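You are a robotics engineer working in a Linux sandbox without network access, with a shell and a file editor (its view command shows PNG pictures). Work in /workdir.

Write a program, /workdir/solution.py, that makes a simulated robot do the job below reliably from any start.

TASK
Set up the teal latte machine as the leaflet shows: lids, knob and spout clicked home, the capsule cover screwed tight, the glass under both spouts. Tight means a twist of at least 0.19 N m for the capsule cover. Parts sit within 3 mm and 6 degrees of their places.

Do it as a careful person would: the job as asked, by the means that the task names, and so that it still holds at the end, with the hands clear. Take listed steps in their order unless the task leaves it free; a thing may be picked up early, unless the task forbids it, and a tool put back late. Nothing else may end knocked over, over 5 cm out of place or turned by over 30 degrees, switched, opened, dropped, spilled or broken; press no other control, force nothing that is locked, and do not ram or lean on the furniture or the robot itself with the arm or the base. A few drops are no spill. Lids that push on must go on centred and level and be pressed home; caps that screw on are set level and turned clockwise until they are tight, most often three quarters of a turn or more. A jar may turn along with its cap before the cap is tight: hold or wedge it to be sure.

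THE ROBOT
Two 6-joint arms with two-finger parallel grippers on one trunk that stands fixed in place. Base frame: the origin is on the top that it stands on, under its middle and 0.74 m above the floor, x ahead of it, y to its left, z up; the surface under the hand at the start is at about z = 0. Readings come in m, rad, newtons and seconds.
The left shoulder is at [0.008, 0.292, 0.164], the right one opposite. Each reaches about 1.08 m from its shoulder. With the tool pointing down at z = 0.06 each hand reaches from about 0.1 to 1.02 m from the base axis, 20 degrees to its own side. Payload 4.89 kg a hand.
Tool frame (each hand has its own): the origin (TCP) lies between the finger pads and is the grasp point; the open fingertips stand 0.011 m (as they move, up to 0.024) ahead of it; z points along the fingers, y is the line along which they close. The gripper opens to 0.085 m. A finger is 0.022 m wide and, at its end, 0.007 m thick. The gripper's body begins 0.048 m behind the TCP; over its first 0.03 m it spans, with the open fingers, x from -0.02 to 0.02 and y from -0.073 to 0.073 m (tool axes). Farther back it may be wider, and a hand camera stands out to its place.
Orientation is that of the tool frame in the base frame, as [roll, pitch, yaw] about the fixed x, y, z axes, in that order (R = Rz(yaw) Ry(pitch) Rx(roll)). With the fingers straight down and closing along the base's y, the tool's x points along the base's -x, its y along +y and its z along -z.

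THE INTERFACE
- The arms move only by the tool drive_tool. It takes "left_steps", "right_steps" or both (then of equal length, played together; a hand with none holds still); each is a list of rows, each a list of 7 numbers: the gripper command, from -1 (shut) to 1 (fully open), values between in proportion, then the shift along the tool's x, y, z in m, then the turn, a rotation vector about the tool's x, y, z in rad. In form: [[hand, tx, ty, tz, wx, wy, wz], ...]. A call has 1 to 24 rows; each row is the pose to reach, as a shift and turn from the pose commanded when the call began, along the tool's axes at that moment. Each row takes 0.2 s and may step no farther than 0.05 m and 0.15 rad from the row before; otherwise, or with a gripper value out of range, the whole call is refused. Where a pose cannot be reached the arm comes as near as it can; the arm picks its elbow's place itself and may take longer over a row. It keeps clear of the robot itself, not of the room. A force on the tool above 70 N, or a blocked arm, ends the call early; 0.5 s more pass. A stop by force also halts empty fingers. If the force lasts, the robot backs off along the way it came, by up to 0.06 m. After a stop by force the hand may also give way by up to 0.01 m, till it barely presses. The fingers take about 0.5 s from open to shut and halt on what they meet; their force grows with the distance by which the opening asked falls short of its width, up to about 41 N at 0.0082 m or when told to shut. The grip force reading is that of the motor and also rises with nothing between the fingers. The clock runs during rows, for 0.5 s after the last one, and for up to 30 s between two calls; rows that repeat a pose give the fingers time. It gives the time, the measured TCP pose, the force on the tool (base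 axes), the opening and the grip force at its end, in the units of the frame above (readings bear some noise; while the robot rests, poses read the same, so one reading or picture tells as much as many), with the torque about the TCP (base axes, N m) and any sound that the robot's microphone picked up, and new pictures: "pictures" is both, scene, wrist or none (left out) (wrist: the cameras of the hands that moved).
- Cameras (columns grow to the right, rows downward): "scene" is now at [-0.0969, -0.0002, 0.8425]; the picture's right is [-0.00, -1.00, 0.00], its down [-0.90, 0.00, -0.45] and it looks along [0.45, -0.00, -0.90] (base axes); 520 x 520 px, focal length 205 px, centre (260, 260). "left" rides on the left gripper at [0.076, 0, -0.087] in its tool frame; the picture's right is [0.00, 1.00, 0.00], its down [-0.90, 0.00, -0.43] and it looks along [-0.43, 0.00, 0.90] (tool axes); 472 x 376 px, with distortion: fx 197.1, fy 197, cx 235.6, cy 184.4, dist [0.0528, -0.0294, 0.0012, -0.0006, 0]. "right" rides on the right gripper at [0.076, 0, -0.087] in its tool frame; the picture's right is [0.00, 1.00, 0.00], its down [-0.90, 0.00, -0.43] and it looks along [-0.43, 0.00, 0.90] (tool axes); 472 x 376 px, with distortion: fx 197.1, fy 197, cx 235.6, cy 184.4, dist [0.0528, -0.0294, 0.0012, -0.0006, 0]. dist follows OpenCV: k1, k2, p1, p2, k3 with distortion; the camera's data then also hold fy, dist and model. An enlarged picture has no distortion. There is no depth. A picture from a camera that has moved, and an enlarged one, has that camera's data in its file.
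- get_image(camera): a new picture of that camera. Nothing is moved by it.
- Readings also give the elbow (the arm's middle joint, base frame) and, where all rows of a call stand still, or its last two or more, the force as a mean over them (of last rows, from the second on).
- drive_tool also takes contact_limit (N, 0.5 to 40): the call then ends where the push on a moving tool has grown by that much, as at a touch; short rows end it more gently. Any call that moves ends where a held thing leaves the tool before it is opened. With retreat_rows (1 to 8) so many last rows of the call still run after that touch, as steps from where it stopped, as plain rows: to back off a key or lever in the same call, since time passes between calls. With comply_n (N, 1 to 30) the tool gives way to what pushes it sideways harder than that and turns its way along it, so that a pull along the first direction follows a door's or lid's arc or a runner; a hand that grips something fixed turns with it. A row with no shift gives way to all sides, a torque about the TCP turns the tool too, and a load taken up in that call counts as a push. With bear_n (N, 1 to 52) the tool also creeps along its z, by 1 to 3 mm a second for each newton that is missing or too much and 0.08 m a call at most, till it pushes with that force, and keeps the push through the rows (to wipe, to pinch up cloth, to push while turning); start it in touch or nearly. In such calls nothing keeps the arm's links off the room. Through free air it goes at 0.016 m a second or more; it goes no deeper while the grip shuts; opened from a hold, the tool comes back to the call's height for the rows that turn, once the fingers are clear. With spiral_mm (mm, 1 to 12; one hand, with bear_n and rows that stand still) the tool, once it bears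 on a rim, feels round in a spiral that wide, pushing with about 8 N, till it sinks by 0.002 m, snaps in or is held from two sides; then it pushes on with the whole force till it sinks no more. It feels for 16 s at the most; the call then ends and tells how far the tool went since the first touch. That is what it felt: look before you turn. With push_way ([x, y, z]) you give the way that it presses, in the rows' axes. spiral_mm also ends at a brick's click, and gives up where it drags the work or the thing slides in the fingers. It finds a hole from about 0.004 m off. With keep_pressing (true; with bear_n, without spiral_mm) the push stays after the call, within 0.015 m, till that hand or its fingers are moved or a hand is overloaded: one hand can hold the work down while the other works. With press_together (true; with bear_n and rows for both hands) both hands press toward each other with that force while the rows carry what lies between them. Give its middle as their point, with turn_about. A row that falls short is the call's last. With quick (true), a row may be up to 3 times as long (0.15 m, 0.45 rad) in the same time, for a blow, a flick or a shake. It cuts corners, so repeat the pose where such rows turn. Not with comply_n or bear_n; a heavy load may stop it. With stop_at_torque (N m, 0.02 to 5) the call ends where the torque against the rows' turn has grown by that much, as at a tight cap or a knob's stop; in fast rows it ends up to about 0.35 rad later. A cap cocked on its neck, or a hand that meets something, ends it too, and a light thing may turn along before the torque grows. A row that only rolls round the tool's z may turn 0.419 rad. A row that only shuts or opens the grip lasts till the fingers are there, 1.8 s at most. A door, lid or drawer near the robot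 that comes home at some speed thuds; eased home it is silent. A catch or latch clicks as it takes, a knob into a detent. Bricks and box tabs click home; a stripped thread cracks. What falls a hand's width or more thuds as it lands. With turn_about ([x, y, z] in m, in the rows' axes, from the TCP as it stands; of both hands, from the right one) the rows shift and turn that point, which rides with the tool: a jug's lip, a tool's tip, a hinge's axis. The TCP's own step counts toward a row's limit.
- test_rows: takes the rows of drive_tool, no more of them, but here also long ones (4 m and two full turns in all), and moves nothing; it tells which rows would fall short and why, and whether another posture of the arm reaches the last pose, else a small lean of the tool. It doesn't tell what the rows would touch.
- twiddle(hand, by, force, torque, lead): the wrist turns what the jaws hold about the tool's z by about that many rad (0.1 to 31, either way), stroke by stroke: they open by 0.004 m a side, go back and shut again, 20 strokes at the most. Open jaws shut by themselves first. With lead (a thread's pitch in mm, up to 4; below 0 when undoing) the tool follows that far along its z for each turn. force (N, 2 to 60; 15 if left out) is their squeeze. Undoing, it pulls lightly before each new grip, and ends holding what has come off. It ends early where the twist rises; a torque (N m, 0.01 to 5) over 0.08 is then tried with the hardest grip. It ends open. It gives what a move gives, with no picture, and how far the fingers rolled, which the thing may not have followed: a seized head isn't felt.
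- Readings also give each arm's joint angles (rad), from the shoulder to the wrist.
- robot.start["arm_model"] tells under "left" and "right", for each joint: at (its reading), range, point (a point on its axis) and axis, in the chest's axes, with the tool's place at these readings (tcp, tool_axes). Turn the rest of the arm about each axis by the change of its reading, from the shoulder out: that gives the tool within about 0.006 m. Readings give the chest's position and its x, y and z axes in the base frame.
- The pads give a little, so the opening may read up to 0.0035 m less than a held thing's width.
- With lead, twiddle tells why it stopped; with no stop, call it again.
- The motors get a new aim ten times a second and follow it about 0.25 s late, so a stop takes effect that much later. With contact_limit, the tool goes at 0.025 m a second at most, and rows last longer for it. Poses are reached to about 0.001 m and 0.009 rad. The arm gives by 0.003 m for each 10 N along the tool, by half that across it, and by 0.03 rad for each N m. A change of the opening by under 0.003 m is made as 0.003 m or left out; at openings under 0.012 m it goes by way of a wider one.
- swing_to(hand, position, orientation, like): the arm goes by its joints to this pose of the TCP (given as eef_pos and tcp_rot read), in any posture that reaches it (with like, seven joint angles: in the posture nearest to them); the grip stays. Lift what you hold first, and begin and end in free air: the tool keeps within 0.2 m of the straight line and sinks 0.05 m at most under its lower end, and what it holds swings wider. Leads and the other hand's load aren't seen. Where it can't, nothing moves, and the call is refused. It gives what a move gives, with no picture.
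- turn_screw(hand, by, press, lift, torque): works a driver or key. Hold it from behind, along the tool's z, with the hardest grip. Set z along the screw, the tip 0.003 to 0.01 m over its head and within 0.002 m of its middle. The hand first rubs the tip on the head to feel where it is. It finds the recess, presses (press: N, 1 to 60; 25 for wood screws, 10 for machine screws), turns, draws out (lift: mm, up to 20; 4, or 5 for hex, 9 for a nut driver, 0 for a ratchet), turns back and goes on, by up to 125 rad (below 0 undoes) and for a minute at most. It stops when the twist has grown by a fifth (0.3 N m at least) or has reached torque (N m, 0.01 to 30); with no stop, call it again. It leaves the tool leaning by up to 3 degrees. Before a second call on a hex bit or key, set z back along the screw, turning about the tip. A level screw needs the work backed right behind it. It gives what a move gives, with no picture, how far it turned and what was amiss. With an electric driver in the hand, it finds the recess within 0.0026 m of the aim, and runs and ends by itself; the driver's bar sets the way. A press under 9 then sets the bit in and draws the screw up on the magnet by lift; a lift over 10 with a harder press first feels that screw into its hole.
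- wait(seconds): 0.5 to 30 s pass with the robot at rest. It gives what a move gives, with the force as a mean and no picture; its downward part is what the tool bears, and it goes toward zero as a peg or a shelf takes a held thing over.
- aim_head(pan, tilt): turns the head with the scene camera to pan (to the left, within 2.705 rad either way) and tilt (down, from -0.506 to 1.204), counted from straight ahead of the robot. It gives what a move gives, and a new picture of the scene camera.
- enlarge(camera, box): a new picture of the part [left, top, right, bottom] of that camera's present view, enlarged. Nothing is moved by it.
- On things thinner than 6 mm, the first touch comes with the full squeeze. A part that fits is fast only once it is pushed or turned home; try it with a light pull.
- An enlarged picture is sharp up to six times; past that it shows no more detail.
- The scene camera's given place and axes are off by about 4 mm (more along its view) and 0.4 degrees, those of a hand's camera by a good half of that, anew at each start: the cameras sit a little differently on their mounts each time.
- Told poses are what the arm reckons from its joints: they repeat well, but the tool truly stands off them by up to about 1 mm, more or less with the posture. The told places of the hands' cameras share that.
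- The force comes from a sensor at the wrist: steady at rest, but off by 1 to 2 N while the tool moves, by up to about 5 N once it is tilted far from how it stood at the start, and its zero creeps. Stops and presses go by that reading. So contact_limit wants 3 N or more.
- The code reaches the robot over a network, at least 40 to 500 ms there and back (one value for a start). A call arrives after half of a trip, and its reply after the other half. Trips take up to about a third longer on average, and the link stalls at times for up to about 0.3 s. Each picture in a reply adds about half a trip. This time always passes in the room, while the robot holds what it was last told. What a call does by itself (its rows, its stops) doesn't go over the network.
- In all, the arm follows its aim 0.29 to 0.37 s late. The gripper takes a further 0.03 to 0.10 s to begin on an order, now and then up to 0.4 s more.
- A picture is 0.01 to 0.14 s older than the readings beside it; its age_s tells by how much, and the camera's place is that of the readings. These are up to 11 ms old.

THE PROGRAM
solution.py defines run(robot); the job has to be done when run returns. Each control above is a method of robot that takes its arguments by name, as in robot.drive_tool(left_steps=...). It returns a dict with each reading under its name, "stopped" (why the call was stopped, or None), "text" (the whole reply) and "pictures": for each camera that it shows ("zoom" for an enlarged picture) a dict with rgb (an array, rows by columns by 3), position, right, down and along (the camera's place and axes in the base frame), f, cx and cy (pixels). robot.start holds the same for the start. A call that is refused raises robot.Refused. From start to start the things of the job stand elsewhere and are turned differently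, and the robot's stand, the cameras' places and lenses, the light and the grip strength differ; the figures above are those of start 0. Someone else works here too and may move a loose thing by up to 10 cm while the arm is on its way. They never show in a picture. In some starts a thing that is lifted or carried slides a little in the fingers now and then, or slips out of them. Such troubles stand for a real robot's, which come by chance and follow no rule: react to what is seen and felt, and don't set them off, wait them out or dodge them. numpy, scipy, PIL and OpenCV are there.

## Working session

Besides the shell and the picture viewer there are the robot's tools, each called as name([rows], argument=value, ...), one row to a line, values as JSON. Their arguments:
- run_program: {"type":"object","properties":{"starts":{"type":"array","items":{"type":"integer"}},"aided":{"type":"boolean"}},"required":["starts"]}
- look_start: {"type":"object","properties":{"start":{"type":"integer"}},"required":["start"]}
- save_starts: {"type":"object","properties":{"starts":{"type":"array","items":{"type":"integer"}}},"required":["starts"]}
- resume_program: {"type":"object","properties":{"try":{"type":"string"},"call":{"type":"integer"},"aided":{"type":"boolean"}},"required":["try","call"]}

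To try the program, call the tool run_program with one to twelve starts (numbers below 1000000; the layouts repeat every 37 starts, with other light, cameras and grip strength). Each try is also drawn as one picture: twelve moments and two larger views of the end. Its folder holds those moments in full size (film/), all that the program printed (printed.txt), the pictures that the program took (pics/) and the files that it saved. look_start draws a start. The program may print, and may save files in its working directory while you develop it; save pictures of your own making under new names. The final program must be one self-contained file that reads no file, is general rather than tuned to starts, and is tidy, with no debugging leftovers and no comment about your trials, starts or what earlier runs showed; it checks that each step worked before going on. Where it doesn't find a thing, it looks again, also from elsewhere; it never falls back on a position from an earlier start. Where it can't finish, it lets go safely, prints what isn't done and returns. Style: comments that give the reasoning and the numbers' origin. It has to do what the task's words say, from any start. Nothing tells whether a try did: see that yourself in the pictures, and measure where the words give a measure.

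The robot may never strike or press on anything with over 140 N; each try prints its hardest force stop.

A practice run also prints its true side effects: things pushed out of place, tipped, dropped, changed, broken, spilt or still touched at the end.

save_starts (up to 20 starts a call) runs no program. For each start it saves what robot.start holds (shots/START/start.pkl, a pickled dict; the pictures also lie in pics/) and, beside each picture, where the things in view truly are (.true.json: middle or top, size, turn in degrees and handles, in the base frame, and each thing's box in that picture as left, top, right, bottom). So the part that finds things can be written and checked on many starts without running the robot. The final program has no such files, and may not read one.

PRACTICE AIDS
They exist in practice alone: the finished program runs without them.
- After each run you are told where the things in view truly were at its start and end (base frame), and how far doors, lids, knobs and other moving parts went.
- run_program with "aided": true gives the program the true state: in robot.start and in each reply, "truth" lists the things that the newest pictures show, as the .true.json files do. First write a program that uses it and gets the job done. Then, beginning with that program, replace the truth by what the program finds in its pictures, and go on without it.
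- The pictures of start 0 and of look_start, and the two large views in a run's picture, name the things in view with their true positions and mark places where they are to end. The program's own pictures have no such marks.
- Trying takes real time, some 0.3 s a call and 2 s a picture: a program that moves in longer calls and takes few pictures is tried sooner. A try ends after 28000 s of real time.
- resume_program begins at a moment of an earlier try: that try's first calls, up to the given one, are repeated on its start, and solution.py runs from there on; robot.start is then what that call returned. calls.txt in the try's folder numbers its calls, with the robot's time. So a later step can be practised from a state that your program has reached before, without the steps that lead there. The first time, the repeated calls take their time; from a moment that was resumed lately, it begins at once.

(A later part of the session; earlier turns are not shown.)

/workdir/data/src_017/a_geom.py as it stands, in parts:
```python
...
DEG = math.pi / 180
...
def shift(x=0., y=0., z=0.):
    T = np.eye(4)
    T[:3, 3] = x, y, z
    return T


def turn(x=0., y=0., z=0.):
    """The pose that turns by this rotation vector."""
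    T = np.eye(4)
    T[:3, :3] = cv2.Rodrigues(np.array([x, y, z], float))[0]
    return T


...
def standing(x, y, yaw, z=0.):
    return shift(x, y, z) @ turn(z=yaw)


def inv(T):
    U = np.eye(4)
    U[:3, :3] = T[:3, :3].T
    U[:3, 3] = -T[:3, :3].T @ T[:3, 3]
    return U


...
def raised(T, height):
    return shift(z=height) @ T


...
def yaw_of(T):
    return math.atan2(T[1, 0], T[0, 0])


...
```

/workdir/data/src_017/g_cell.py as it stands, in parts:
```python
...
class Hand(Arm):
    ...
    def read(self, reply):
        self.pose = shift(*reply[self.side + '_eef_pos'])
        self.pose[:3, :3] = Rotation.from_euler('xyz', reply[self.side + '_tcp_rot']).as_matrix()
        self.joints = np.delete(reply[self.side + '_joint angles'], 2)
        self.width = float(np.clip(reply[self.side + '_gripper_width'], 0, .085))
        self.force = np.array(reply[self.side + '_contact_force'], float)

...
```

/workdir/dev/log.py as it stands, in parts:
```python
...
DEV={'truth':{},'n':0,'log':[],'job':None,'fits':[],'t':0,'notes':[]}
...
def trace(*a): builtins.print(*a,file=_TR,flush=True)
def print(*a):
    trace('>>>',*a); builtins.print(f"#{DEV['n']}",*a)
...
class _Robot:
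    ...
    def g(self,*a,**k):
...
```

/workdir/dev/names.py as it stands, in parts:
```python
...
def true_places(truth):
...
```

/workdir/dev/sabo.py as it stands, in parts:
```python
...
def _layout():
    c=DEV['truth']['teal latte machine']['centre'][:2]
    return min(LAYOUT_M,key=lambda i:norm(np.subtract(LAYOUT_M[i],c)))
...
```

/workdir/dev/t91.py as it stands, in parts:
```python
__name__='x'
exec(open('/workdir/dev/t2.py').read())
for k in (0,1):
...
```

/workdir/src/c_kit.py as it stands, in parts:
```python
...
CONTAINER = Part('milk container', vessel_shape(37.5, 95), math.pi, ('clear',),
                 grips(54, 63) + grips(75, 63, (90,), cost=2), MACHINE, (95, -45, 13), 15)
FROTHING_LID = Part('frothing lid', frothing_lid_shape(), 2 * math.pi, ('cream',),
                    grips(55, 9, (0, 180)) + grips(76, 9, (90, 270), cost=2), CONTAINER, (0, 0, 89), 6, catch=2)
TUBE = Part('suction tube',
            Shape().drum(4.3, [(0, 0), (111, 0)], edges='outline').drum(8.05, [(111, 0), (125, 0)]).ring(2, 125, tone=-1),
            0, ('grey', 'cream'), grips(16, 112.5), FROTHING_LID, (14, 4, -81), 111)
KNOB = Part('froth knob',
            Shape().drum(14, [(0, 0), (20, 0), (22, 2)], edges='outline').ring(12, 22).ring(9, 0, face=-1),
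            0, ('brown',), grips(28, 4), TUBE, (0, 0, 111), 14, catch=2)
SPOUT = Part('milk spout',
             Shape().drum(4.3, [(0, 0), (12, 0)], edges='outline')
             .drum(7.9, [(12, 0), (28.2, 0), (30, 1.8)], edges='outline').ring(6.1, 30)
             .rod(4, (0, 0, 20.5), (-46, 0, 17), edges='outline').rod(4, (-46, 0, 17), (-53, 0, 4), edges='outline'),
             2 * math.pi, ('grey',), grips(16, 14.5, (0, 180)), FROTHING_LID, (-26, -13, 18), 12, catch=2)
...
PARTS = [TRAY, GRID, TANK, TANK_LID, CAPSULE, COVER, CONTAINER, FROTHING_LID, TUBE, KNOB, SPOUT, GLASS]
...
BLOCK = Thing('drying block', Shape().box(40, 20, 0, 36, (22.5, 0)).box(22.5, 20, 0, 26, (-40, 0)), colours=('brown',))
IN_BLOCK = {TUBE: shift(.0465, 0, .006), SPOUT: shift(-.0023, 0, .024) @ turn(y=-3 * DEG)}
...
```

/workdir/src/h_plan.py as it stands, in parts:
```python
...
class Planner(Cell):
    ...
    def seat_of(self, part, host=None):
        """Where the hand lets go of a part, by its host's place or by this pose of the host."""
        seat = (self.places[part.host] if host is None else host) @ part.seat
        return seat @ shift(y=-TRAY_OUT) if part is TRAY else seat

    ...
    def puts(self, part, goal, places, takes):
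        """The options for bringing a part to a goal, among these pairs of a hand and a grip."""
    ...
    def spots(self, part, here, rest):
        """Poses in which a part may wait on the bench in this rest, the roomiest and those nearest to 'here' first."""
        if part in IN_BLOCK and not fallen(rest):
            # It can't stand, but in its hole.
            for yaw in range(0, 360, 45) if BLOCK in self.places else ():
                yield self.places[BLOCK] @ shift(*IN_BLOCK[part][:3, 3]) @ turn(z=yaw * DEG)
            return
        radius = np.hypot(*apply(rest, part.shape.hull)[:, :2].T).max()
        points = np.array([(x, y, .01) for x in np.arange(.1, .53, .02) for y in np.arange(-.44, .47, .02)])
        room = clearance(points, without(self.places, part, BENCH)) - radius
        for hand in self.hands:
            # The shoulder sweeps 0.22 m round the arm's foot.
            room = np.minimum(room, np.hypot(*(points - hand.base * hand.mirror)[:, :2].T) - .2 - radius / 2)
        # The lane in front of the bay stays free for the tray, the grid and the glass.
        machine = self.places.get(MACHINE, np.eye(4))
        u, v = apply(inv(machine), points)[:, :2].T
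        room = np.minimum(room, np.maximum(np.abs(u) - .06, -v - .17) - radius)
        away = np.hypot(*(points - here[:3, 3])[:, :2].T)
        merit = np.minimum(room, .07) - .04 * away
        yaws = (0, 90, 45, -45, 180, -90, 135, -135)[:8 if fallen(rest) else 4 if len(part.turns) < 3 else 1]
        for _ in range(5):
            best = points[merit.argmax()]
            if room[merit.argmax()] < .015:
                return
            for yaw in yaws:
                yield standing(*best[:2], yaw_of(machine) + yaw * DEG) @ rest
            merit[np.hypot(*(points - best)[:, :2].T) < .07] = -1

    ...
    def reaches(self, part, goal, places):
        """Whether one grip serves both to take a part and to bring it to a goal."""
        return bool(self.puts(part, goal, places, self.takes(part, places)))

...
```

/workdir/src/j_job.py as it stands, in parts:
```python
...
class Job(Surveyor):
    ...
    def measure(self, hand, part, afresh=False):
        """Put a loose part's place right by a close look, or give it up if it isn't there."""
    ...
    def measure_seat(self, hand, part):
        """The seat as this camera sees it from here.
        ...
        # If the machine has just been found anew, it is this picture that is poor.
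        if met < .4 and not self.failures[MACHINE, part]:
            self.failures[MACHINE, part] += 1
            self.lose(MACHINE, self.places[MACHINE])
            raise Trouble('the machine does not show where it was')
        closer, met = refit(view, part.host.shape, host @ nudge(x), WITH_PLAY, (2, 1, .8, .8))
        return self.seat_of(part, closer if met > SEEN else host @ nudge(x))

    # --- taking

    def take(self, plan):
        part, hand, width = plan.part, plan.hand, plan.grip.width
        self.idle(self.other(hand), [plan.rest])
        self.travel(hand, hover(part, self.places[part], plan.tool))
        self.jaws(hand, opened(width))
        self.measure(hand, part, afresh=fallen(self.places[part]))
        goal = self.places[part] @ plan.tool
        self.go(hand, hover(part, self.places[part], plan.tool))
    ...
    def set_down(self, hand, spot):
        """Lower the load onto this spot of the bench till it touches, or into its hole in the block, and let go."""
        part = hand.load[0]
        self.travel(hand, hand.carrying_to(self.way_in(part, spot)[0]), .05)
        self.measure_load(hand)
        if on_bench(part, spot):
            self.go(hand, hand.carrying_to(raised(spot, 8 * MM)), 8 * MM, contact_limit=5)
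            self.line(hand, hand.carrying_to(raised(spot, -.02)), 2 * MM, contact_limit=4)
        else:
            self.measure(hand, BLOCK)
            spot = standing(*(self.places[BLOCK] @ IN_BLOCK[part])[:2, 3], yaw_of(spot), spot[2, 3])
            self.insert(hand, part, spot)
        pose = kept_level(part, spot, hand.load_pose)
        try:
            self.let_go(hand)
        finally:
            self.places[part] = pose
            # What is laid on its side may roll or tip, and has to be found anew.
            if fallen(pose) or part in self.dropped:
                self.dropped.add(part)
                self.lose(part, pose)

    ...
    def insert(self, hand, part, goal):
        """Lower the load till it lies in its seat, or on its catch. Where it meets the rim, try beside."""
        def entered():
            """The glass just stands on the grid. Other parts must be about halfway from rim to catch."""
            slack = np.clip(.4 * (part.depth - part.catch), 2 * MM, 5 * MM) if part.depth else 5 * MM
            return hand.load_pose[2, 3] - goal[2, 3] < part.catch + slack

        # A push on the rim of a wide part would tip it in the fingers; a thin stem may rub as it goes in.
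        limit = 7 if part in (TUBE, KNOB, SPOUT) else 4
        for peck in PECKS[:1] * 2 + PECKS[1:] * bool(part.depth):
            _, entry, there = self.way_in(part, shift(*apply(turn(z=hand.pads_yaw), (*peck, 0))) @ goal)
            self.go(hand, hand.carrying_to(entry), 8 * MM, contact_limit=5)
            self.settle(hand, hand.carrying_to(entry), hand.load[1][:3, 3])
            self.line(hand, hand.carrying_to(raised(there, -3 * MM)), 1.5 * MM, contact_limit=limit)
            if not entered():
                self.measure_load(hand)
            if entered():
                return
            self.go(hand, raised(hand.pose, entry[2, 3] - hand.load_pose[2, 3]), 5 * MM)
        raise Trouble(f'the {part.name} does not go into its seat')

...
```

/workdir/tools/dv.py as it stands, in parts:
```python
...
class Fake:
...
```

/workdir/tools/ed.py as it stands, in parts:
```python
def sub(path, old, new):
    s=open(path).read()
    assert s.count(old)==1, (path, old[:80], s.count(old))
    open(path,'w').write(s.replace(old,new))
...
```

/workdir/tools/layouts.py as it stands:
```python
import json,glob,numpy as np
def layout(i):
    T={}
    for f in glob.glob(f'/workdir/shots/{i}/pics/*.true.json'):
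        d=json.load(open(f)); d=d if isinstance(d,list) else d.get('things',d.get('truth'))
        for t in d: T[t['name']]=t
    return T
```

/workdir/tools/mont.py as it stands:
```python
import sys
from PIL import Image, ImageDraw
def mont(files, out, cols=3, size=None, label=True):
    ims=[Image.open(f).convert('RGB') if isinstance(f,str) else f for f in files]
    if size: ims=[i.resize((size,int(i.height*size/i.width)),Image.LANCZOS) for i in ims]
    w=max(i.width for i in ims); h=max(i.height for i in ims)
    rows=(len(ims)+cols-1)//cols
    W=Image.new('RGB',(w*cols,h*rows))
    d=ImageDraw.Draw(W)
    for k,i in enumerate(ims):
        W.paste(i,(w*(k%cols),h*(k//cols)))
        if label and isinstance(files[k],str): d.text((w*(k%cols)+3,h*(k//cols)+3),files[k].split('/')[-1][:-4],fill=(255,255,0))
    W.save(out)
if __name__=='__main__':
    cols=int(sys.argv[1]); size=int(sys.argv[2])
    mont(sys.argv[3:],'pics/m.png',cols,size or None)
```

```bash
cd /workdir && cat > dev/t93.py <<'EOF'
__name__='x'
exec(open('/workdir/dev/t2.py').read())
for i in range(12):
    j=Job(Fake(i)); j.places.update(true_places(layout(i).values()))
    for q in PARTS[:PARTS.index(SPOUT)]: j.places[q]=j.places[q.host]@q.seat; j.seated.append(q)
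    j.places.pop(SPOUT,None)
    if BLOCK not in j.places: print(i,'no block'); continue
    out=[]
    for k in (0,1):
        rest=SPOUT.falls[k][0]
        noz=[g for g in SPOUT.fallen_grips[:24] if (rest@g.tool)[2,2]<-.3 and abs((rest@g.tool)[2,1])<.1]
        allp=list(itertools.product(j.hands,noz))
        ok=lambda spot: len(j.puts(SPOUT,spot,j.places,allp))
        onward=lambda spot: j.reaches(SPOUT,j.seat_of(SPOUT),{**j.places,SPOUT:spot})
        blk=[yaw for yaw in range(0,360,15) if ok(s:=j.places[BLOCK]@shift(*IN_BLOCK[SPOUT][:3,3])@turn(z=yaw*DEG)) and onward(s)]
        lid=[yaw for yaw in range(20,170,20) if ok(s:=raised(j.seat_of(SPOUT),.002)@turn(z=yaw*DEG)) and onward(s)]
        out.append(f'side {k}: seat {ok(j.seat_of(SPOUT))} block {blk} lid {lid}')
    print(i,*out,sep=' | ',flush=True)
EOF
python3 dev/t93.py; for s in 224 226 227; do echo "=== $s"; sed -n '/== SPILL/,$p' runs/018_start$s/trace.txt | sed -n '/== put/,$p' | grep -v "^        \|review\|^final" | cut -c1-170 | head -14; done
```

```text
0 | side 0: seat 0 block [105, 120, 315] lid [140] | side 1: seat 6 block [] lid [20, 40]
1 | side 0: seat 0 block [135, 315] lid [140] | side 1: seat 10 block [] lid [20, 40]
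2 | side 0: seat 0 block [120, 135] lid [140] | side 1: seat 8 block [] lid [20, 40]
3 | side 0: seat 0 block [] lid [140] | side 1: seat 8 block [225] lid [20, 40]
4 | side 0: seat 0 block [120, 135, 315] lid [140] | side 1: seat 8 block [] lid [20, 40]
5 | side 0: seat 0 block [105, 120, 135] lid [140] | side 1: seat 12 block [225, 240, 255, 270] lid [20, 40]
6 | side 0: seat 0 block [105, 120, 135, 315] lid [140] | side 1: seat 10 block [270] lid [20, 40]
7 | side 0: seat 0 block [120, 135, 315] lid [140] | side 1: seat 10 block [] lid [20, 40]
8 | side 0: seat 0 block [105, 120, 135, 315] lid [140] | side 1: seat 7 block [270] lid [20, 40]
9 | side 0: seat 0 block [105, 120, 135, 315] lid [140] | side 1: seat 6 block [255, 270] lid [20, 40]
10 | side 0: seat 0 block [135] lid [140] | side 1: seat 10 block [225] lid [20, 40]
11 | side 0: seat 0 block [105, 120, 135] lid [140] | side 1: seat 10 block [270] lid [20, 40]
=== 224
#310 t=449 == put milk spout [right cost 3.0 tilt 40 w 8]
    #314 measure_load milk spout met 0.59 moved [ 0.01  0.07 -0.01] [ 0.   -0.01  0.01] vs truth [1.2  0.05 2.07] -0.1
    #315 whole met 0.55 x [ 0.05 -0.65 -0.21 -0.01  0.08 -0.31]
    #315 measure_seat frothing lid met 0.62 moved [ 0.89 -0.03 -0.27] [-0.01  0.01  0.09] vs truth [0.23 0.19 0.52] -0.5
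    milk spout: load - goal [ 0.28 -0.35 -1.33] F=[ 0.9 -1.   3. ]
#323 t=481 == finish right milk spout 
#323 t=481 == press_with_fingertips right milk spout
    #327 t=490 drive_tool right p=[299.3 -32.4 174.8] F=[-0.5 -0.5  0.7] M=[ 0.03 -0.08  0.03] w=0.0 ff=41.4 stopped in row 8 (right hand): TOUCH
    #328 t=492 drive_tool right p=[299.5 -32.2 174.5] F=[-1.4 -1.4  7.8] M=[ 0.05 -0.06  0.05] w=0.0 ff=42.0 
    #329 t=494 drive_tool right p=[299.6 -31.8 174.2] F=[-1.9 -1.7 15.1] M=[-0.05 -0.02  0.04] w=0.0 ff=42.1 
    #330 t=495 drive_tool right p=[299.4 -31.5 173.6] F=[-2.2 -2.2 18. ] M=[-0.05 -0.1   0.02] w=0.0 ff=42.3 heard: snap
    #331 t=497 drive_tool right p=[298.9 -32.2 173.6] F=[-0.1  0.4  0.4] M=[-0.01 -0.01  0.01] w=0.0 ff=41.6 
    #334 check milk spout met 0.70 moved [0.57 0.39 0.38] [ 0.14  0.63 -0.51] vs truth [1.32 0.86 0.96] 0.0
#334 t=500 == wind_up
=== 226
#293 t=440 == put milk spout [right cost 3.9 tilt 40 w 8]
    #296 measure_load milk spout met 0.61 moved [-0.    0.11  0.1 ] [ 0.   -0.    0.01] vs truth [-2.5  -0.58  1.26] -0.4
    #297 whole met 0.55 x [ 0.37 -1.72  0.43 -0.02 -0.11  0.23]
    #297 measure_seat frothing lid met 0.57 moved [ 0.44 -0.09 -0.14] [ 0.02  0.01 -0.1 ] vs truth [-1.54  0.44  1.04] 0.7
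    milk spout: load - goal [ 0.04  0.1  -1.15] F=[1.5 1.7 3.2]
#305 t=471 == finish right milk spout 
#305 t=471 == press_with_fingertips right milk spout
    #309 t=481 drive_tool right p=[286.3  13.8 174.4] F=[ 0.4 -0.4  0.3] M=[0.   0.03 0.02] w=0.0 ff=32.9 stopped in row 9 (right hand): TOUCH
    #310 t=482 drive_tool right p=[286.5  14.  174.2] F=[-0.6 -1.3  7.1] M=[-0.02  0.04  0.01] w=0.0 ff=33.2 
    #311 t=484 drive_tool right p=[286.7  14.3 174. ] F=[-1.6 -1.9 14.2] M=[-0.03  0.05  0.01] w=0.0 ff=33.4 
    #312 t=486 drive_tool right p=[286.7  14.  174. ] F=[-1.5 -1.3 20.8] M=[-0.01  0.06  0.02] w=0.0 ff=33.1 
    #313 t=487 drive_tool right p=[286.3  13.8 173.1] F=[-3.  -1.6 24.4] M=[-0.06  0.11  0.01] w=0.0 ff=32.8 heard: snap
    #314 t=489 drive_tool right p=[286.4  13.6 173.4] F=[ 0.5 -0.4  0. ] M=[-0.01  0.04  0.01] w=0.0 ff=34.9 
    #317 check milk spout met 0.77 moved [ 0.71  2.08 -0.49] [-1.15  1.53 -0.94] vs truth [-0.15  0.39  0.49] -0.2
=== 227
#278 t=449 == put milk spout [right cost 3.0 tilt 0 w 16]
    #281 measure_load milk spout met 0.88 moved [ 0.03 -0.09 -0.09] [-0.01 -0.02  0.04] vs truth [0.45 0.47 0.93] -0.0
    #282 whole met 0.79 x [ 0.6  -0.31 -0.15  0.07  0.09  0.47]
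    #282 measure_seat frothing lid met 0.95 moved [-0.05 -0.12  0.05] [ 0.   -0.01 -0.19] vs truth [0.37 1.3  0.67] 0.3
    #288 t=478 drive_tool right p=[352.6  -2.  159.1] F=[ 0.3  0.  -0.4] M=[-0.01  0.06  0.05] w=16.0 ff=38.0 stopped in row 16 (right hand): TOUCH
    milk spout: load - goal [-0.06  0.01  1.53] F=[ 0.3  0.  -0.4]
    #289 t=480 drive_tool right p=[352.8  -1.7 158.9] F=[-0.3  0.2  5.5] M=[-0.07  0.07  0.05] w=16.0 ff=37.9 
    #290 t=482 drive_tool right p=[352.9  -1.1 158.5] F=[-0.2 -0.5 12.9] M=[-0.1   0.05  0.05] w=16.0 ff=38.4 
    #291 t=483 drive_tool right p=[353.2  -0.8 158.3] F=[-1.2 -1.8 20. ] M=[0.   0.02 0.06] w=16.0 ff=38.5 
    #292 t=485 drive_tool right p=[352.9  -1.1 158.7] F=[ 0.2 -0.2  1.4] M=[0.01 0.01 0.06] w=16.0 ff=38.0 
#294 t=489 == finish right milk spout 
#294 t=489 == press_with_fingertips right milk spout
    #298 t=497 drive_tool right p=[352.7   0.4 174.2] F=[ 0.1  0.  -0.5] M=[-0.05  0.    0.06] w=0.0 ff=31.9 stopped in row 8 (right hand): TOUCH
    #299 t=499 drive_tool right p=[353.    0.7 174.1] F=[-0.7 -0.8  6.3] M=[-0.06  0.02  0.06] w=0.0 ff=32.6 
```

```bash
cd /workdir && python3 - <<'EOF'
import sys; sys.path.insert(0,'tools')
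from ed import *
sub('src/h_plan.py','''            # It can't stand, but in its hole.
''','''            # It can't stand, but in a hole. In its own, with its arm swung past the knob, the spout has most room.
            for yaw in (140, 133, 147) if part is SPOUT and part.host in self.seated else ():
                yield raised(self.seat_of(part), part.catch) @ turn(z=yaw * DEG)
''')
sub('src/j_job.py','''        else:
            self.measure(hand, BLOCK)
            spot = standing(*(self.places[BLOCK] @ IN_BLOCK[part])[:2, 3], yaw_of(spot), spot[2, 3])
            self.insert(hand, part, spot)
''','''        else:
            spot = standing(*self.measure_hole(hand, part, spot)[:2, 3], yaw_of(spot), spot[2, 3])
            self.insert(hand, part, spot)
''')
sub('src/j_job.py','''    # --- taking
''','''    def measure_hole(self, hand, part, spot):
        """The hole in which a part is to wait: its own seat, if the spot lies that high, or else that in the block."""
        if spot[2, 3] > BLOCK.height:
            return self.measure_seat(hand, part)
        self.measure(hand, BLOCK)
        return self.places[BLOCK] @ IN_BLOCK[part]

    # --- taking
''')
sub('src/j_job.py','or into its hole in the block, and','or into the hole there, and')
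sub('src/j_job.py','''        # A push on the rim of a wide part would tip it in the fingers; a thin stem may rub as it goes in.
        limit = 7 if part in (TUBE, KNOB, SPOUT) else 4
''','''        # A push far from the pads would tip the part in the fingers; a thin stem may rub as it goes in.
        limit = 7 if part in (TUBE, KNOB, SPOUT) and np.hypot(*inv(hand.load[1])[:2, 3]) < .035 else 4
''')
EOF
cat > dev/cases2.py <<'EOF'
MILK=[CONTAINER,FROTHING_LID,TUBE,KNOB,SPOUT]
CASES={i:(MILK,{SPOUT:60}) for i in range(12)}
_ins=Job.insert
def _off_insert(self,hand,part,goal):
    if part is SPOUT and hand.width<.011 and _layout()%2:
        trace('OFFSET'); goal=shift(.0014,.0011,0)@goal; DEV['all']=True
    try: return _ins(self,hand,part,goal)
    finally: DEV['all']=False
Job.insert=_off_insert
EOF
python3 tools/build.py names log sabo cases2
```

```text
built 2556 lines
```

run_program(starts=[225,223,229,231,228], aided=true)

```text
start 225: the program ran to its end; ended at 1027 s after 559 calls; force stops 0; side effects: none; picture: runs/019_start225/film.png
truly, at the start (base frame, m): teal latte machine middle [0.373, 0.084, 0.092], turned -93.0 degrees; small drip tray middle [0.455, 0.301, 0.012], turned -48.0 degrees; drip grid middle [0.201, 0.177, 0.007], turned -137.0 degrees; tall water tank middle [0.545, 0.469, 0.07], turned 26.0 degrees; purple coffee capsule middle [0.085, 0.22, 0.013], turned 44.0 degrees; short milk container middle [0.518, -0.206, 0.048], turned -8.0 degrees; suction tube middle [0.259, -0.203, 0.069], turned -120.0 degrees; latte glass middle [0.378, 0.516, 0.038], turned -31.0 degrees; water tank lid middle [0.365, 0.409, 0.013], turned -94.0 degrees; capsule cover middle [0.313, 0.308, 0.023], turned 151.0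 degrees; frothing lid middle [0.386, -0.233, 0.015], turned 95.0 degrees; froth knob middle [0.402, -0.15, 0.011], turned -21.0 degrees; milk spout middle [0.295, -0.141, 0.038], turned -120.0 degrees; leaflet middle [0.624, 0.08, 0.233], turned -90.0 degrees; drying block middle [0.282, -0.163, 0.018], turned -120.0 degrees; letter d middle [0.443, -0.396, 0.038], turned -90.0 degrees
truly, at the end (base frame, m): teal latte machine middle [0.373, 0.084, 0.092], turned -93.0 degrees; small drip tray middle [0.455, 0.301, 0.012], turned -48.0 degrees; drip grid middle [0.201, 0.177, 0.007], turned -137.0 degrees; tall water tank middle [0.545, 0.469, 0.07], turned 26.0 degrees; purple coffee capsule middle [0.085, 0.22, 0.013], turned 44.0 degrees; short milk container middle [0.323, -0.008, 0.06], turned -93.0 degrees; suction tube middle [0.327, -0.022, 0.083], turned -93.0 degrees; latte glass middle [0.378, 0.516, 0.038], turned -31.0 degrees; water tank lid middle [0.365, 0.409, 0.013], turned -94.0 degrees; capsule cover middle [0.313, 0.308, 0.023], turned 151.0 degrees; frothing lid middle [0.323, -0.008, 0.116], turned -93.0 degrees; froth knob middle [0.326, -0.022, 0.142], turned -1.0 degrees; milk spout middle [0.294, -0.002, 0.135], turned 30.0 degrees; leaflet middle [0.624, 0.08, 0.233], turned -90.0 degrees; letter d middle [0.443, -0.396, 0.038], turned -90.0 degrees; letter h middle [0.387, -0.396, 0.038], turned -90.0 degrees
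#242 Trouble: the milk spout has slipped out of the fingers.
#308 TRUTH MOVED milk spout [0.29, 0.014, 0.114] -> [0.172, -0.057, 0.006] tilt 90
#430 Trouble: the milk spout is nowhere to be seen.
#493 Trouble: the milk spout is nowhere to be seen.
#556 Trouble: the milk spout is nowhere to be seen.
#556 Giving up: the milk spout could not be fitted.
#558 Not fitted: ['milk spout']
off: 8
calls 559 time 1026 cpu 124

start 223: the program ran to its end; ended at 584 s after 366 calls; force stops 0; side effects: none; picture: runs/019_start223/film.png
truly, at the start (base frame, m): teal latte machine middle [0.397, -0.015, 0.092], turned -91.0 degrees; small drip tray middle [0.4, 0.21, 0.012], turned 13.0 degrees; drip grid middle [0.138, 0.123, 0.007], turned -12.0 degrees; tall water tank middle [0.337, 0.421, 0.07], turned 115.0 degrees; purple coffee capsule middle [0.449, -0.221, 0.013], turned -43.0 degrees; short milk container middle [0.242, -0.334, 0.048], turned -25.0 degrees; suction tube middle [0.342, -0.299, 0.069], turned -86.0 degrees; latte glass middle [0.223, 0.138, 0.038], turned 163.0 degrees; water tank lid middle [0.509, 0.303, 0.013], turned -126.0 degrees; capsule cover middle [0.265, 0.239, 0.023], turned 126.0 degrees; frothing lid middle [0.221, -0.078, 0.015], turned -42.0 degrees; froth knob middle [0.344, -0.417, 0.011], turned -25.0 degrees; milk spout middle [0.337, -0.227, 0.038], turned -86.0 degrees; leaflet middle [0.624, -0.02, 0.233], turned -90.0 degrees; drying block middle [0.339, -0.252, 0.018], turned -86.0 degrees; letter d middle [0.443, -0.496, 0.038], turned -90.0 degrees
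truly, at the end (base frame, m): teal latte machine middle [0.397, -0.015, 0.092], turned -91.0 degrees; small drip tray middle [0.4, 0.21, 0.012], turned 13.0 degrees; drip grid middle [0.138, 0.123, 0.007], turned -12.0 degrees; tall water tank middle [0.337, 0.421, 0.07], turned 115.0 degrees; purple coffee capsule middle [0.449, -0.221, 0.013], turned -43.0 degrees; short milk container middle [0.351, -0.11, 0.06], turned -91.0 degrees; latte glass middle [0.223, 0.138, 0.038], turned 163.0 degrees; water tank lid middle [0.509, 0.303, 0.013], turned -126.0 degrees; capsule cover middle [0.265, 0.239, 0.023], turned 126.0 degrees; frothing lid middle [0.351, -0.11, 0.116], turned -91.0 degrees; froth knob middle [0.355, -0.124, 0.142], turned 59.0 degrees; milk spout middle [0.339, -0.059, 0.134], turned -92.0 degrees; leaflet middle [0.624, -0.02, 0.233], turned -90.0 degrees; drying block middle [0.338, -0.252, 0.018], turned -86.0 degrees; letter d middle [0.443, -0.496, 0.038], turned -90.0 degrees; letter h middle [0.387, -0.496, 0.038], turned -90.0 degrees
#258 Trouble: the milk spout has slipped out of the fingers.
#365 Not fitted: []
off: 7
calls 366 time 584 cpu 82

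start 229: the program ran to its end; ended at 581 s after 362 calls; force stops 0; side effects: none; picture: runs/019_start229/film.png
truly, at the start (base frame, m): teal latte machine middle [0.385, 0.027, 0.092], turned -90.0 degrees; small drip tray middle [0.171, 0.298, 0.012], turned 87.0 degrees; drip grid middle [0.119, -0.094, 0.007], turned 123.0 degrees; tall water tank middle [0.512, 0.283, 0.07], turned -120.0 degrees; purple coffee capsule middle [0.438, -0.175, 0.013], turned 145.0 degrees; short milk container middle [0.307, -0.35, 0.048], turned 97.0 degrees; suction tube middle [0.271, -0.246, 0.069], turned -89.0 degrees; latte glass middle [0.371, 0.255, 0.038], turned 26.0 degrees; water tank lid middle [0.177, 0.109, 0.013], turned 177.0 degrees; capsule cover middle [0.21, 0.005, 0.023], turned -43.0 degrees; frothing lid middle [0.469, -0.316, 0.015], turned 134.0 degrees; froth knob middle [0.174, -0.201, 0.011], turned 72.0 degrees; milk spout middle [0.27, -0.173, 0.038], turned -89.0 degrees; leaflet middle [0.623, -0.024, 0.233], turned -88.0 degrees; letter d middle [0.443, -0.496, 0.038], turned -90.0 degrees; drying block middle [0.271, -0.199, 0.018], turned -89.0 degrees
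truly, at the end (base frame, m): teal latte machine middle [0.385, 0.027, 0.092], turned -90.0 degrees; small drip tray middle [0.171, 0.298, 0.012], turned 87.0 degrees; drip grid middle [0.119, -0.094, 0.007], turned 123.0 degrees; tall water tank middle [0.512, 0.283, 0.07], turned -120.0 degrees; purple coffee capsule middle [0.438, -0.175, 0.013], turned 145.0 degrees; short milk container middle [0.341, -0.067, 0.06], turned 90.0 degrees; latte glass middle [0.371, 0.255, 0.038], turned 26.0 degrees; water tank lid middle [0.177, 0.109, 0.013], turned 177.0 degrees; capsule cover middle [0.21, 0.005, 0.023], turned -43.0 degrees; frothing lid middle [0.341, -0.067, 0.116], turned -90.0 degrees; froth knob middle [0.345, -0.081, 0.142], turned 87.0 degrees; milk spout middle [0.331, -0.017, 0.134], turned -95.0 degrees; leaflet middle [0.623, -0.024, 0.233], turned -88.0 degrees; letter d middle [0.443, -0.496, 0.038], turned -90.0 degrees; letter h middle [0.387, -0.496, 0.038], turned -90.0 degrees; drying block middle [0.271, -0.199, 0.018], turned -89.0 degrees
#263 Trouble: the milk spout has slipped out of the fingers.
#361 Not fitted: []
off: 8
calls 362 time 580 cpu 80

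start 231: the program ran to its end; ended at 697 s after 565 calls; force stops 0; side effects: lm spout is still touched; picture: runs/019_start231/film.png
truly, at the start (base frame, m): teal latte machine middle [0.421, -0.066, 0.092], turned -90.0 degrees; small drip tray middle [0.142, 0.161, 0.012], turned -168.0 degrees; drip grid middle [0.252, -0.002, 0.007], turned -113.0 degrees; tall water tank middle [0.398, 0.177, 0.07], turned -93.0 degrees; purple coffee capsule middle [0.259, -0.126, 0.013], turned 157.0 degrees; short milk container middle [0.49, -0.362, 0.048], turned -57.0 degrees; suction tube middle [0.24, -0.307, 0.069], turned -106.0 degrees; latte glass middle [0.309, 0.164, 0.038], turned -48.0 degrees; water tank lid middle [0.533, 0.257, 0.013], turned 139.0 degrees; capsule cover middle [0.119, -0.108, 0.023], turned 82.0 degrees; frothing lid middle [0.354, -0.293, 0.015], turned 88.0 degrees; froth knob middle [0.141, -0.011, 0.011], turned -64.0 degrees; milk spout middle [0.26, -0.238, 0.038], turned -106.0 degrees; leaflet middle [0.624, -0.07, 0.233], turned -90.0 degrees; letter d middle [0.443, -0.546, 0.038], turned -90.0 degrees; letter e middle [0.443, -0.592, 0.038], turned -90.0 degrees
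truly, at the end (base frame, m): teal latte machine middle [0.421, -0.066, 0.092], turned -90.0 degrees; small drip tray middle [0.142, 0.161, 0.012], turned -168.0 degrees; drip grid middle [0.252, -0.002, 0.007], turned -113.0 degrees; tall water tank middle [0.398, 0.177, 0.07], turned -93.0 degrees; purple coffee capsule middle [0.259, -0.126, 0.013], turned 157.0 degrees; short milk container middle [0.377, -0.161, 0.06], turned -90.0 degrees; latte glass middle [0.309, 0.164, 0.038], turned -48.0 degrees; water tank lid middle [0.533, 0.257, 0.013], turned 139.0 degrees; capsule cover middle [0.119, -0.108, 0.023], turned 82.0 degrees; frothing lid middle [0.377, -0.161, 0.116], turned -90.0 degrees; froth knob middle [0.381, -0.175, 0.142], turned 9.0 degrees; milk spout middle [0.465, 0.266, 0.375], turned -72.0 degrees; drying block middle [0.253, -0.263, 0.018], turned -106.0 degrees; letter h middle [0.387, -0.546, 0.038], turned -90.0 degrees; leaflet middle [0.624, -0.07, 0.233], turned -90.0 degrees
#250 Trouble: the milk spout has slipped out of the fingers.
#347 Trouble: the left hand was stopped in row 5 (left hand): the force on the tool changed by as much as was asked.
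#354 Trouble: no free way for the left hand.
#361 Trouble: no free way for the left hand.
#367 Trouble: no free way for the left hand.
#375 Trouble: no room to set the milk spout down.
#384 Trouble: no room to set the milk spout down.
#393 Trouble: no room to set the milk spout down.
#402 Trouble: no room to set the milk spout down.
#411 Trouble: no room to set the milk spout down.
#420 Trouble: no room to set the milk spout down.
#429 Trouble: no room to set the milk spout down.
#438 Trouble: no room to set the milk spout down.
#447 Trouble: no room to set the milk spout down.
#456 Trouble: no room to set the milk spout down.
#465 Trouble: no room to set the milk spout down.
#474 Trouble: no room to set the milk spout down.
#483 Trouble: no room to set the milk spout down.
#492 Trouble: no room to set the milk spout down.
#501 Trouble: no room to set the milk spout down.
#510 Trouble: no room to set the milk spout down.
#519 Trouble: no room to set the milk spout down.
#528 Trouble: no room to set the milk spout down.
#537 Trouble: no room to set the milk spout down.
#546 Trouble: no room to set the milk spout down.
#555 Trouble: no room to set the milk spout down.
#564 Trouble: no room to set the milk spout down.
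#564 Giving up: the milk spout could not be fitted.
#564 Not fitted: ['milk spout']
off: 8
calls 565 time 605 cpu 133

start 228: the program ran to its end; ended at 531 s after 324 calls; force stops 0; side effects: none; picture: runs/019_start228/film.png
truly, at the start (base frame, m): teal latte machine middle [0.395, 0.083, 0.092], turned -90.0 degrees; small drip tray middle [0.231, 0.304, 0.012], turned 171.0 degrees; drip grid middle [0.216, 0.191, 0.007], turned -106.0 degrees; tall water tank middle [0.4, 0.317, 0.07], turned 168.0 degrees; purple coffee capsule middle [0.206, -0.183, 0.013], turned 61.0 degrees; short milk container middle [0.438, -0.155, 0.048], turned 18.0 degrees; suction tube middle [0.308, -0.223, 0.069], turned -81.0 degrees; latte glass middle [0.239, 0.1, 0.038], turned 100.0 degrees; water tank lid middle [0.476, 0.439, 0.013], turned 4.0 degrees; capsule cover middle [0.154, 0.083, 0.023], turned 56.0 degrees; frothing lid middle [0.156, -0.03, 0.015], turned 43.0 degrees; froth knob middle [0.376, -0.26, 0.011], turned 161.0 degrees; milk spout middle [0.297, -0.151, 0.038], turned -81.0 degrees; leaflet middle [0.624, 0.08, 0.233], turned -90.0 degrees; drying block middle [0.301, -0.177, 0.018], turned -81.0 degrees; letter d middle [0.443, -0.396, 0.038], turned -90.0 degrees
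truly, at the end (base frame, m): teal latte machine middle [0.395, 0.083, 0.092], turned -90.0 degrees; small drip tray middle [0.231, 0.304, 0.012], turned 171.0 degrees; drip grid middle [0.216, 0.191, 0.007], turned -106.0 degrees; tall water tank middle [0.4, 0.317, 0.07], turned 168.0 degrees; purple coffee capsule middle [0.206, -0.183, 0.013], turned 61.0 degrees; short milk container middle [0.35, -0.011, 0.06], turned 90.0 degrees; suction tube middle [0.354, -0.025, 0.083], turned -48.0 degrees; latte glass middle [0.239, 0.1, 0.038], turned 100.0 degrees; water tank lid middle [0.476, 0.439, 0.013], turned 4.0 degrees; capsule cover middle [0.154, 0.083, 0.023], turned 56.0 degrees; frothing lid middle [0.35, -0.011, 0.116], turned -90.0 degrees; froth knob middle [0.353, -0.025, 0.142], turned -139.0 degrees; milk spout middle [0.336, 0.039, 0.134], turned -89.0 degrees; leaflet middle [0.624, 0.08, 0.233], turned -90.0 degrees; drying block middle [0.302, -0.177, 0.018], turned -81.0 degrees; letter h middle [0.387, -0.396, 0.038], turned -90.0 degrees
#261 Trouble: the milk spout has slipped out of the fingers.
#323 Not fitted: []
off: 7
calls 324 time 531 cpu 82
```

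```bash
cd /workdir && f(){ sed -n '/== SPILL/,$p' runs/019_start$1/trace.txt | grep -v "^        \|review\|^final\|== righting\|== tiles\|== lose" | awk '!/measure milk spout/ || /met 0.[6-9]/' | cut -c1-190; }; echo == 225; f 225 | sed -n '/== set_down/,$p' | grep -v "drive_tool.*[0-9] $" | head -64
```

```text
== 225
#270 t=404 == set_down left 
    #273 measure_load milk spout met 0.69 moved [2.81 0.27 6.05] [1.99 2.45 0.63] vs truth [ 15.89 -10.01 -16.47] 3.1
    #275 t=416 drive_tool left p=[ 425.1 -215.3   27.2] F=[ 0.2 -0.1  0.7] M=[0.04 0.02 0.01] w=8.2 ff=37.2 stopped in row 5 (left hand): TOUCH
#279 t=420 == go_and_see right milk spout  
    #283 identify milk spout -> 0.63 milk spout [ 432.11 -263.94    7.96] lean 90 vs truth [ 13.68 -10.02 -22.04] 1.9
#283 t=434 == detour milk spout
#283 t=434 == take milk spout [left cost 5.7 tilt 33 w 8 BENCH]
    #288 identify milk spout -> 0.47 milk spout [ 430.25 -264.51    7.96] lean 90 vs truth [ 11.82 -10.59 -22.04] -0.1
    #288 measure milk spout met 0.75 moved [-1.42 -0.07 -0.01] [-0.1  -1.39  0.  ] vs truth [ 12.26 -10.09 -22.05] 0.5
    #288 measure milk spout met 0.76 moved [0.53 1.79 0.02] [-0.08 -1.04 -0.  ] vs truth [ 11.82 -10.59 -22.02] -0.1
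    #288 measure milk spout met 0.63 moved [ 2.61 -1.12 -0.29] [ 0.8   0.   -3.75] vs truth [ -9.14 -10.54   0.32] -4.7
    #288 measure milk spout met 0.75 moved [-1.42 -0.07 -0.01] [-0.1  -1.39  0.  ] vs truth [ 12.26 -10.09 -22.05] 0.5
    #291 measure milk spout met 0.75 moved [ 0.38  0.16 -0.02] [-0.02 -0.21  0.  ] vs truth [ 12.63  -9.94 -22.07] 0.3
    #294 measure_load milk spout met 0.72 moved [  0.14   1.05 -10.31] [-3.36 -1.42 -2.62] vs truth [ 12.56  -9.43 -32.32] 178.8
#297 t=460 == hand_on milk spout [left cost 5.7 tilt 33 w 8 BENCH] 
#297 t=460 == set_down left 
    #301 measure_load milk spout met 0.67 moved [-0.03 -0.04 -0.08] [ 0.01  0.01 -0.  ] vs truth [ 5.71 -7.64 -1.06] -2.5
    #302 whole met 0.60 x [-1.79  0.67  0.29  0.11 -0.11  0.41]
    #302 measure_seat frothing lid met 0.71 moved [-0.35 -0.04  0.03] [ 0.02  0.01 -0.41] vs truth [-0.52  1.24  1.12] -0.3
OFFSET
    #306 t=480 drive_tool left p=[262.8   8.2 145.7] F=[ 0.7  1.5 -0.3] M=[-0.21  0.08 -0.08] w=8.5 ff=36.9 stopped in row 12 (left hand): TOUCH
    milk spout: load - goal [-0.26 -0.3   4.04] F=[ 0.7  1.5 -0.3]
>>> TRUTH MOVED milk spout [0.29, 0.014, 0.114] -> [0.172, -0.057, 0.006] tilt 90
#312 t=484 == go_and_see left milk spout  
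    #314 identify milk spout -> 0.37 milk spout [310.72  22.16 119.76] lean 5 vs truth [137.94  64.18  89.76] -37.0
    #322 search 8 rests, 7 views, 1.8 s
#322 t=496 == go_and_see right milk spout  
    #325 identify milk spout -> 0.55 milk spout [158.74 -32.33   7.96] lean 90 vs truth [-14.05   9.69 -22.04] 0.8
#325 t=506 == detour milk spout
#325 t=506 == take milk spout [right cost 7.5 tilt 50 w 8 BENCH]
    #330 identify milk spout -> 0.48 milk spout [160.77 -32.17   7.96] lean 90 vs truth [-12.02   9.85 -22.04] 0.7
    #330 measure milk spout met 0.81 moved [ 2.03  0.16 -0.02] [-0.01 -0.18  0.  ] vs truth [-12.02   9.85 -22.06] 0.7
    #330 measure milk spout met 0.79 moved [-0.32 -0.16 -0.04] [0.12 1.65 0.  ] vs truth [-11.39   9.91 -22.08] -0.4
    #330 measure milk spout met 0.88 moved [3.18 5.08 0.14] [12.69  0.    1.78] vs truth [ 16.56  -5.85 -18.16] -60.5
    #330 measure milk spout met 0.81 moved [ 2.03  0.16 -0.02] [-0.01 -0.18  0.  ] vs truth [-12.02   9.85 -22.06] 0.7
    #333 measure milk spout met 0.73 moved [-0.24  0.09 -0.03] [0.02 0.26 0.  ] vs truth [-12.25   9.94 -22.07] 0.9
    #338 measure_load milk spout met 0.70 moved [ 0.56 -0.65 -6.01] [-0.73  0.48 -0.92] vs truth [-11.78  10.1  -28.57] -178.7
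#346 t=532 == hand_on milk spout [right cost 7.5 tilt 50 w 8 BENCH] 
#346 t=532 == set_down right 
    #349 measure_load milk spout met 0.68 moved [-0.02  0.02  0.08] [-0.01 -0.01 -0.  ] vs truth [ 3.49 -4.66  2.17] -1.5
    #350 whole met 0.62 x [-0.88  0.88 -0.47 -0.03 -0.01 -0.07]
    #350 measure_seat frothing lid met 0.68 moved [-0.28  0.16  0.11] [-0.02 -0.03  0.13] vs truth [-0.29  0.52  0.44] -0.2
OFFSET
    #356 t=555 drive_tool right p=[259.9   5.6 140.7] F=[0.5 1.8 0.2] M=[-0.11  0.06 -0.15] w=8.2 ff=36.7 stopped in row 8 (right hand): TOUCH
    #357 measure_load milk spout met 0.67 moved [-0.16  0.01 -3.13] [ 5.29  4.32 -0.86] vs truth [ 3.17 -4.57 -5.32] -2.1
    milk spout: load - goal [-0.44  0.    5.46] F=[0.5 1.8 0.2]
    #369 identify milk spout -> 0.34 milk spout [312.64  19.74 119.51] lean 5 vs truth [  5.65  14.24 -39.49] 16.6
    #378 search 8 rests, 7 views, 1.1 s
#378 t=572 == go_and_see right patch  
    #380 search 8 rests, 1 views, 0.1 s
#380 t=578 == go_and_see left patch  
    #383 search 8 rests, 1 views, 0.1 s
#383 t=584 == go_and_see right patch  
    #386 search 8 rests, 1 views, 0.1 s
#386 t=592 == go_and_see right patch  
    #388 search 8 rests, 1 views, 0.1 s
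#388 t=596 == go_and_see right patch  
    #391 search 8 rests, 1 views, 0.4 s
    #392 identify milk spout -> 0.29 milk spout [  87.31 -358.85   30.6 ] lean 168 vs truth [-219.68 -364.35 -128.4 ] 121.1
    #393 identify milk spout -> 0.30 milk spout [ 107.17 -419.6     7.96] lean 90 vs truth [-199.82 -425.1  -151.04] -82.5
#393 t=606 == go_and_see left patch  
    #396 search 8 rests, 1 views, 0.1 s
#396 t=621 == go_and_see left patch  
    #398 search 8 rests, 1 views, 0.3 s
```

```bash
cd /workdir && f(){ sed -n '/== SPILL/,$p' runs/019_start$1/trace.txt | grep -v "^        \|review\|^final\|== righting\|== tiles\|== lose" | awk '!/measure milk spout/ || /met 0.[6-9]/' | cut -c1-190; }; echo == 231; f 231 | sed -n '/== set_down/,$p' | grep -v "drive_tool.*[0-9] $" | head -44; echo == 229;  f 229 | sed -n '/== set_down/,$p' | grep -v "drive_tool.*[0-9] $" | tail -24
```

```text
== 231
#283 t=459 == set_down right 
    #287 measure_load milk spout met 0.76 moved [ 0.21  0.03 -0.  ] [-0.01  0.12 -0.01] vs truth [-12.49 -10.13 -22.68] -178.6
    #289 t=478 drive_tool right p=[403.1 333.2  29.5] F=[-1.5 -1.6  1.1] M=[ 0.21 -0.2  -0.11] w=8.2 ff=45.6 stopped in row 7 (right hand): TOUCH
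#295 t=482 == go_and_see left milk spout  
    #298 identify milk spout -> 0.59 milk spout [382.2  315.27   7.96] lean 90 vs truth [-14.54  -8.73 -22.04] -0.6
#298 t=495 == take milk spout [left cost 5.0 tilt 40 w 8]
    #303 identify milk spout -> 0.45 milk spout [382.27 314.96   7.96] lean 90 vs truth [-14.46  -9.04 -22.04] -1.8
    #303 measure milk spout met 0.69 moved [ 0.42 -0.41 -0.02] [-0.05  0.68 -0.  ] vs truth [-14.12  -9.14 -22.06] -1.2
    #303 measure milk spout met 0.70 moved [0.77 0.67 0.13] [ 0.27 -3.63 -0.  ] vs truth [-14.46  -9.04 -21.91] -1.8
    #303 measure milk spout met 0.69 moved [ 0.42 -0.41 -0.02] [-0.05  0.68 -0.  ] vs truth [-14.12  -9.14 -22.06] -1.2
    #306 measure milk spout met 0.73 moved [-0.51  0.09 -0.03] [-0.04  0.6  -0.  ] vs truth [-14.63  -9.05 -22.07] -1.9
    #313 measure_load milk spout met 0.63 moved [-0.07 -0.01 -0.01] [-0.01  0.01 -0.  ] vs truth [-14.06  -9.07 -21.86] -0.9
#322 t=525 == hand_on milk spout [left cost 5.0 tilt 40 w 8] 
#322 t=525 == put milk spout [left cost 3.8 tilt 40 w 8]
    #327 measure_load milk spout met 0.68 moved [-2.01  0.84 -1.51] [-0.71  2.44 -1.16] vs truth [-2.51  0.72 -0.73] -1.2
    #328 whole met 0.54 x [-0.02 -1.05 -0.69 -0.04 -0.02 -0.72]
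    #328 measure_seat frothing lid met 0.67 moved [ 0.17  0.49 -0.02] [0.01 0.   0.08] vs truth [-1.24 -0.46  0.11] -0.3
OFFSET
    #332 t=553 drive_tool left p=[344.5 -88.1 140.1] F=[ 2.5 -0.7 -1.2] M=[0.12 0.11 0.15] w=8.6 ff=45.8 stopped in row 9 (left hand): TOUCH
    #333 measure_load milk spout met 0.63 moved [-0.    0.01  0.07] [ 0. -0.  0.] vs truth [-1.13  0.69 -5.4 ] -0.1
    #338 t=562 drive_tool left p=[344.5 -88.1 139.8] F=[ 2.3 -0.5 -1.5] M=[0.11 0.06 0.13] w=8.6 ff=45.7 stopped in row 10 (left hand): TOUCH
    #339 measure_load milk spout met 0.70 moved [-2.66 -0.58  3.45] [ 3.86 -3.34 -2.12] vs truth [-4.16  0.02 -1.52] -2.7
    #344 t=571 drive_tool left p=[344.6 -88.7 144. ] F=[ 1.7 -0.7 -0.9] M=[0.11 0.05 0.16] w=8.6 ff=45.3 stopped in row 6 (left hand): TOUCH
    #345 measure_load milk spout met 0.71 moved [-7.04 -1.18  3.06] [-3.15 -2.25 -1.09] vs truth [-12.2   -1.01   1.2 ] -3.6
    #347 t=574 drive_tool left p=[349.5 -88.5 146.5] F=[ 2.  -1.1 -1.5] M=[0.21 0.05 0.25] w=8.2 ff=45.6 stopped in row 5 (left hand): TOUCH
    milk spout: load - goal [-2.2  -0.35 15.44] F=[ 2.  -1.1 -1.5]
>>> Trouble: the left hand was stopped in row 5 (left hand): the force on the tool changed by as much as was asked.
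#347 t=574 == back_off
#353 t=582 == hand_on milk spout [left cost 5.0 tilt 40 w 8] 
#353 t=582 == put milk spout [left cost 6.1 tilt 40 w 8]
>>> Trouble: no free way for the left hand.
#354 t=586 == back_off
#361 t=590 == hand_on milk spout [left cost 5.0 tilt 40 w 8] 
#361 t=590 == put milk spout [left cost 9.8 tilt 40 w 8]
>>> Trouble: no free way for the left hand.
#361 t=590 == back_off
#367 t=590 == hand_on milk spout [left cost 5.0 tilt 40 w 8] 
#367 t=590 == put milk spout [left cost 15.8 tilt 40 w 8]
>>> Trouble: no free way for the left hand.
#367 t=590 == back_off
#373 t=590 == hand_on milk spout [left cost 5.0 tilt 40 w 8] 
#373 t=590 == parking left
>>> Trouble: no room to set the milk spout down.
#375 t=605 == back_off
== 229
    #310 measure milk spout met 0.77 moved [ 0.63 -0.17 -0.02] [-0.    0.02 -0.  ] vs truth [-13.26  -9.68 -22.06] -1.0
    #313 measure milk spout met 0.79 moved [ 0.04 -0.09 -0.05] [-0.03  0.39 -0.  ] vs truth [-13.22  -9.78 -22.09] -1.4
    #317 measure_load milk spout met 0.67 moved [-3.69 -0.13  4.02] [-8.66  3.34  3.04] vs truth [-17.27 -10.23 -18.56] 175.0
#325 t=506 == hand_on milk spout [right cost 4.1 tilt 50 w 8] 
#325 t=506 == put milk spout [right cost 3.4 tilt 50 w 8]
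    #329 measure_load milk spout met 0.45 moved [-0.02 -0.02  0.03] [ 0. -0. -0.] vs truth [-1.16  0.05 -4.65] 3.4
    #330 whole met 0.54 x [ 0.5  -0.94 -0.14  0.01 -0.06  0.44]
    #330 measure_seat frothing lid met 0.52 moved [ 0.28 -0.37 -0.04] [ 0.01 -0.   -0.06] vs truth [-0.8  -1.69  0.63] 0.9
OFFSET
    #336 t=534 drive_tool right p=[308.7   7.4 136.5] F=[ 3.  -1.2  2.4] M=[-0.11  0.32  0.23] w=8.0 ff=44.7 stopped in row 9 (right hand): TOUCH
    #337 measure_load milk spout met 0.71 moved [8.68 0.35 8.08] [-0.25 -6.31  2.82] vs truth [7.26 0.38 1.41] 6.8
    #344 t=546 drive_tool right p=[302.3   7.3 130.4] F=[ 2.9 -1.7  3. ] M=[-0.15  0.28  0.21] w=8.0 ff=44.6 stopped in row 10 (right hand): TOUCH
    milk spout: load - goal [-0.08 -0.17  3.97] F=[ 2.9 -1.7  3. ]
#346 t=550 == finish right milk spout 
#346 t=550 == press_with_fingertips right milk spout
    #350 t=561 drive_tool right p=[327.3 -42.8 174.1] F=[0.1 0.8 1.2] M=[-0.16  0.01  0.03] w=0.0 ff=35.3 stopped in row 9 (right hand): TOUCH
    #354 t=568 drive_tool right p=[327.6 -42.9 172.4] F=[-1.7 -0.9 25.5] M=[-0.17  0.12  0.02] w=0.0 ff=35.1 heard: snap
#358 t=574 == go_and_see right milk spout  
    #360 check milk spout met 0.74 moved [ 2.46  2.52 -3.85] [-3.22  4.49 -4.97] vs truth [ 0.36  0.56 -3.24] 0.8
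    #360 check milk spout met 0.86 moved [ 2.38  1.74 -1.03] [ 2.64  0.6  -5.73] vs truth [ 0.28 -0.23 -0.43] 0.2
#360 t=577 == wind_up
#360 t=577 == back_off
#360 t=577 == back_off
>>> Not fitted: []
```

```bash
cd /workdir && ls runs/019_start225/fits | grep -E "^0(29[14]|301|33[38]|349|357|369)" ; python3 tools/mont.py 4 380 $(ls runs/019_start225/fits/0{291,294,301,338,349,357,369}_*spout* runs/019_start231/fits/0345*spout*)
```

```text
0291_milk_spout.jpg
0294_milk_spout.jpg
0301_milk_spout.jpg
0333_milk_spout.jpg
0338_milk_spout.jpg
0349_milk_spout.jpg
0357_milk_spout.jpg
0369_milk_spout.jpg
```

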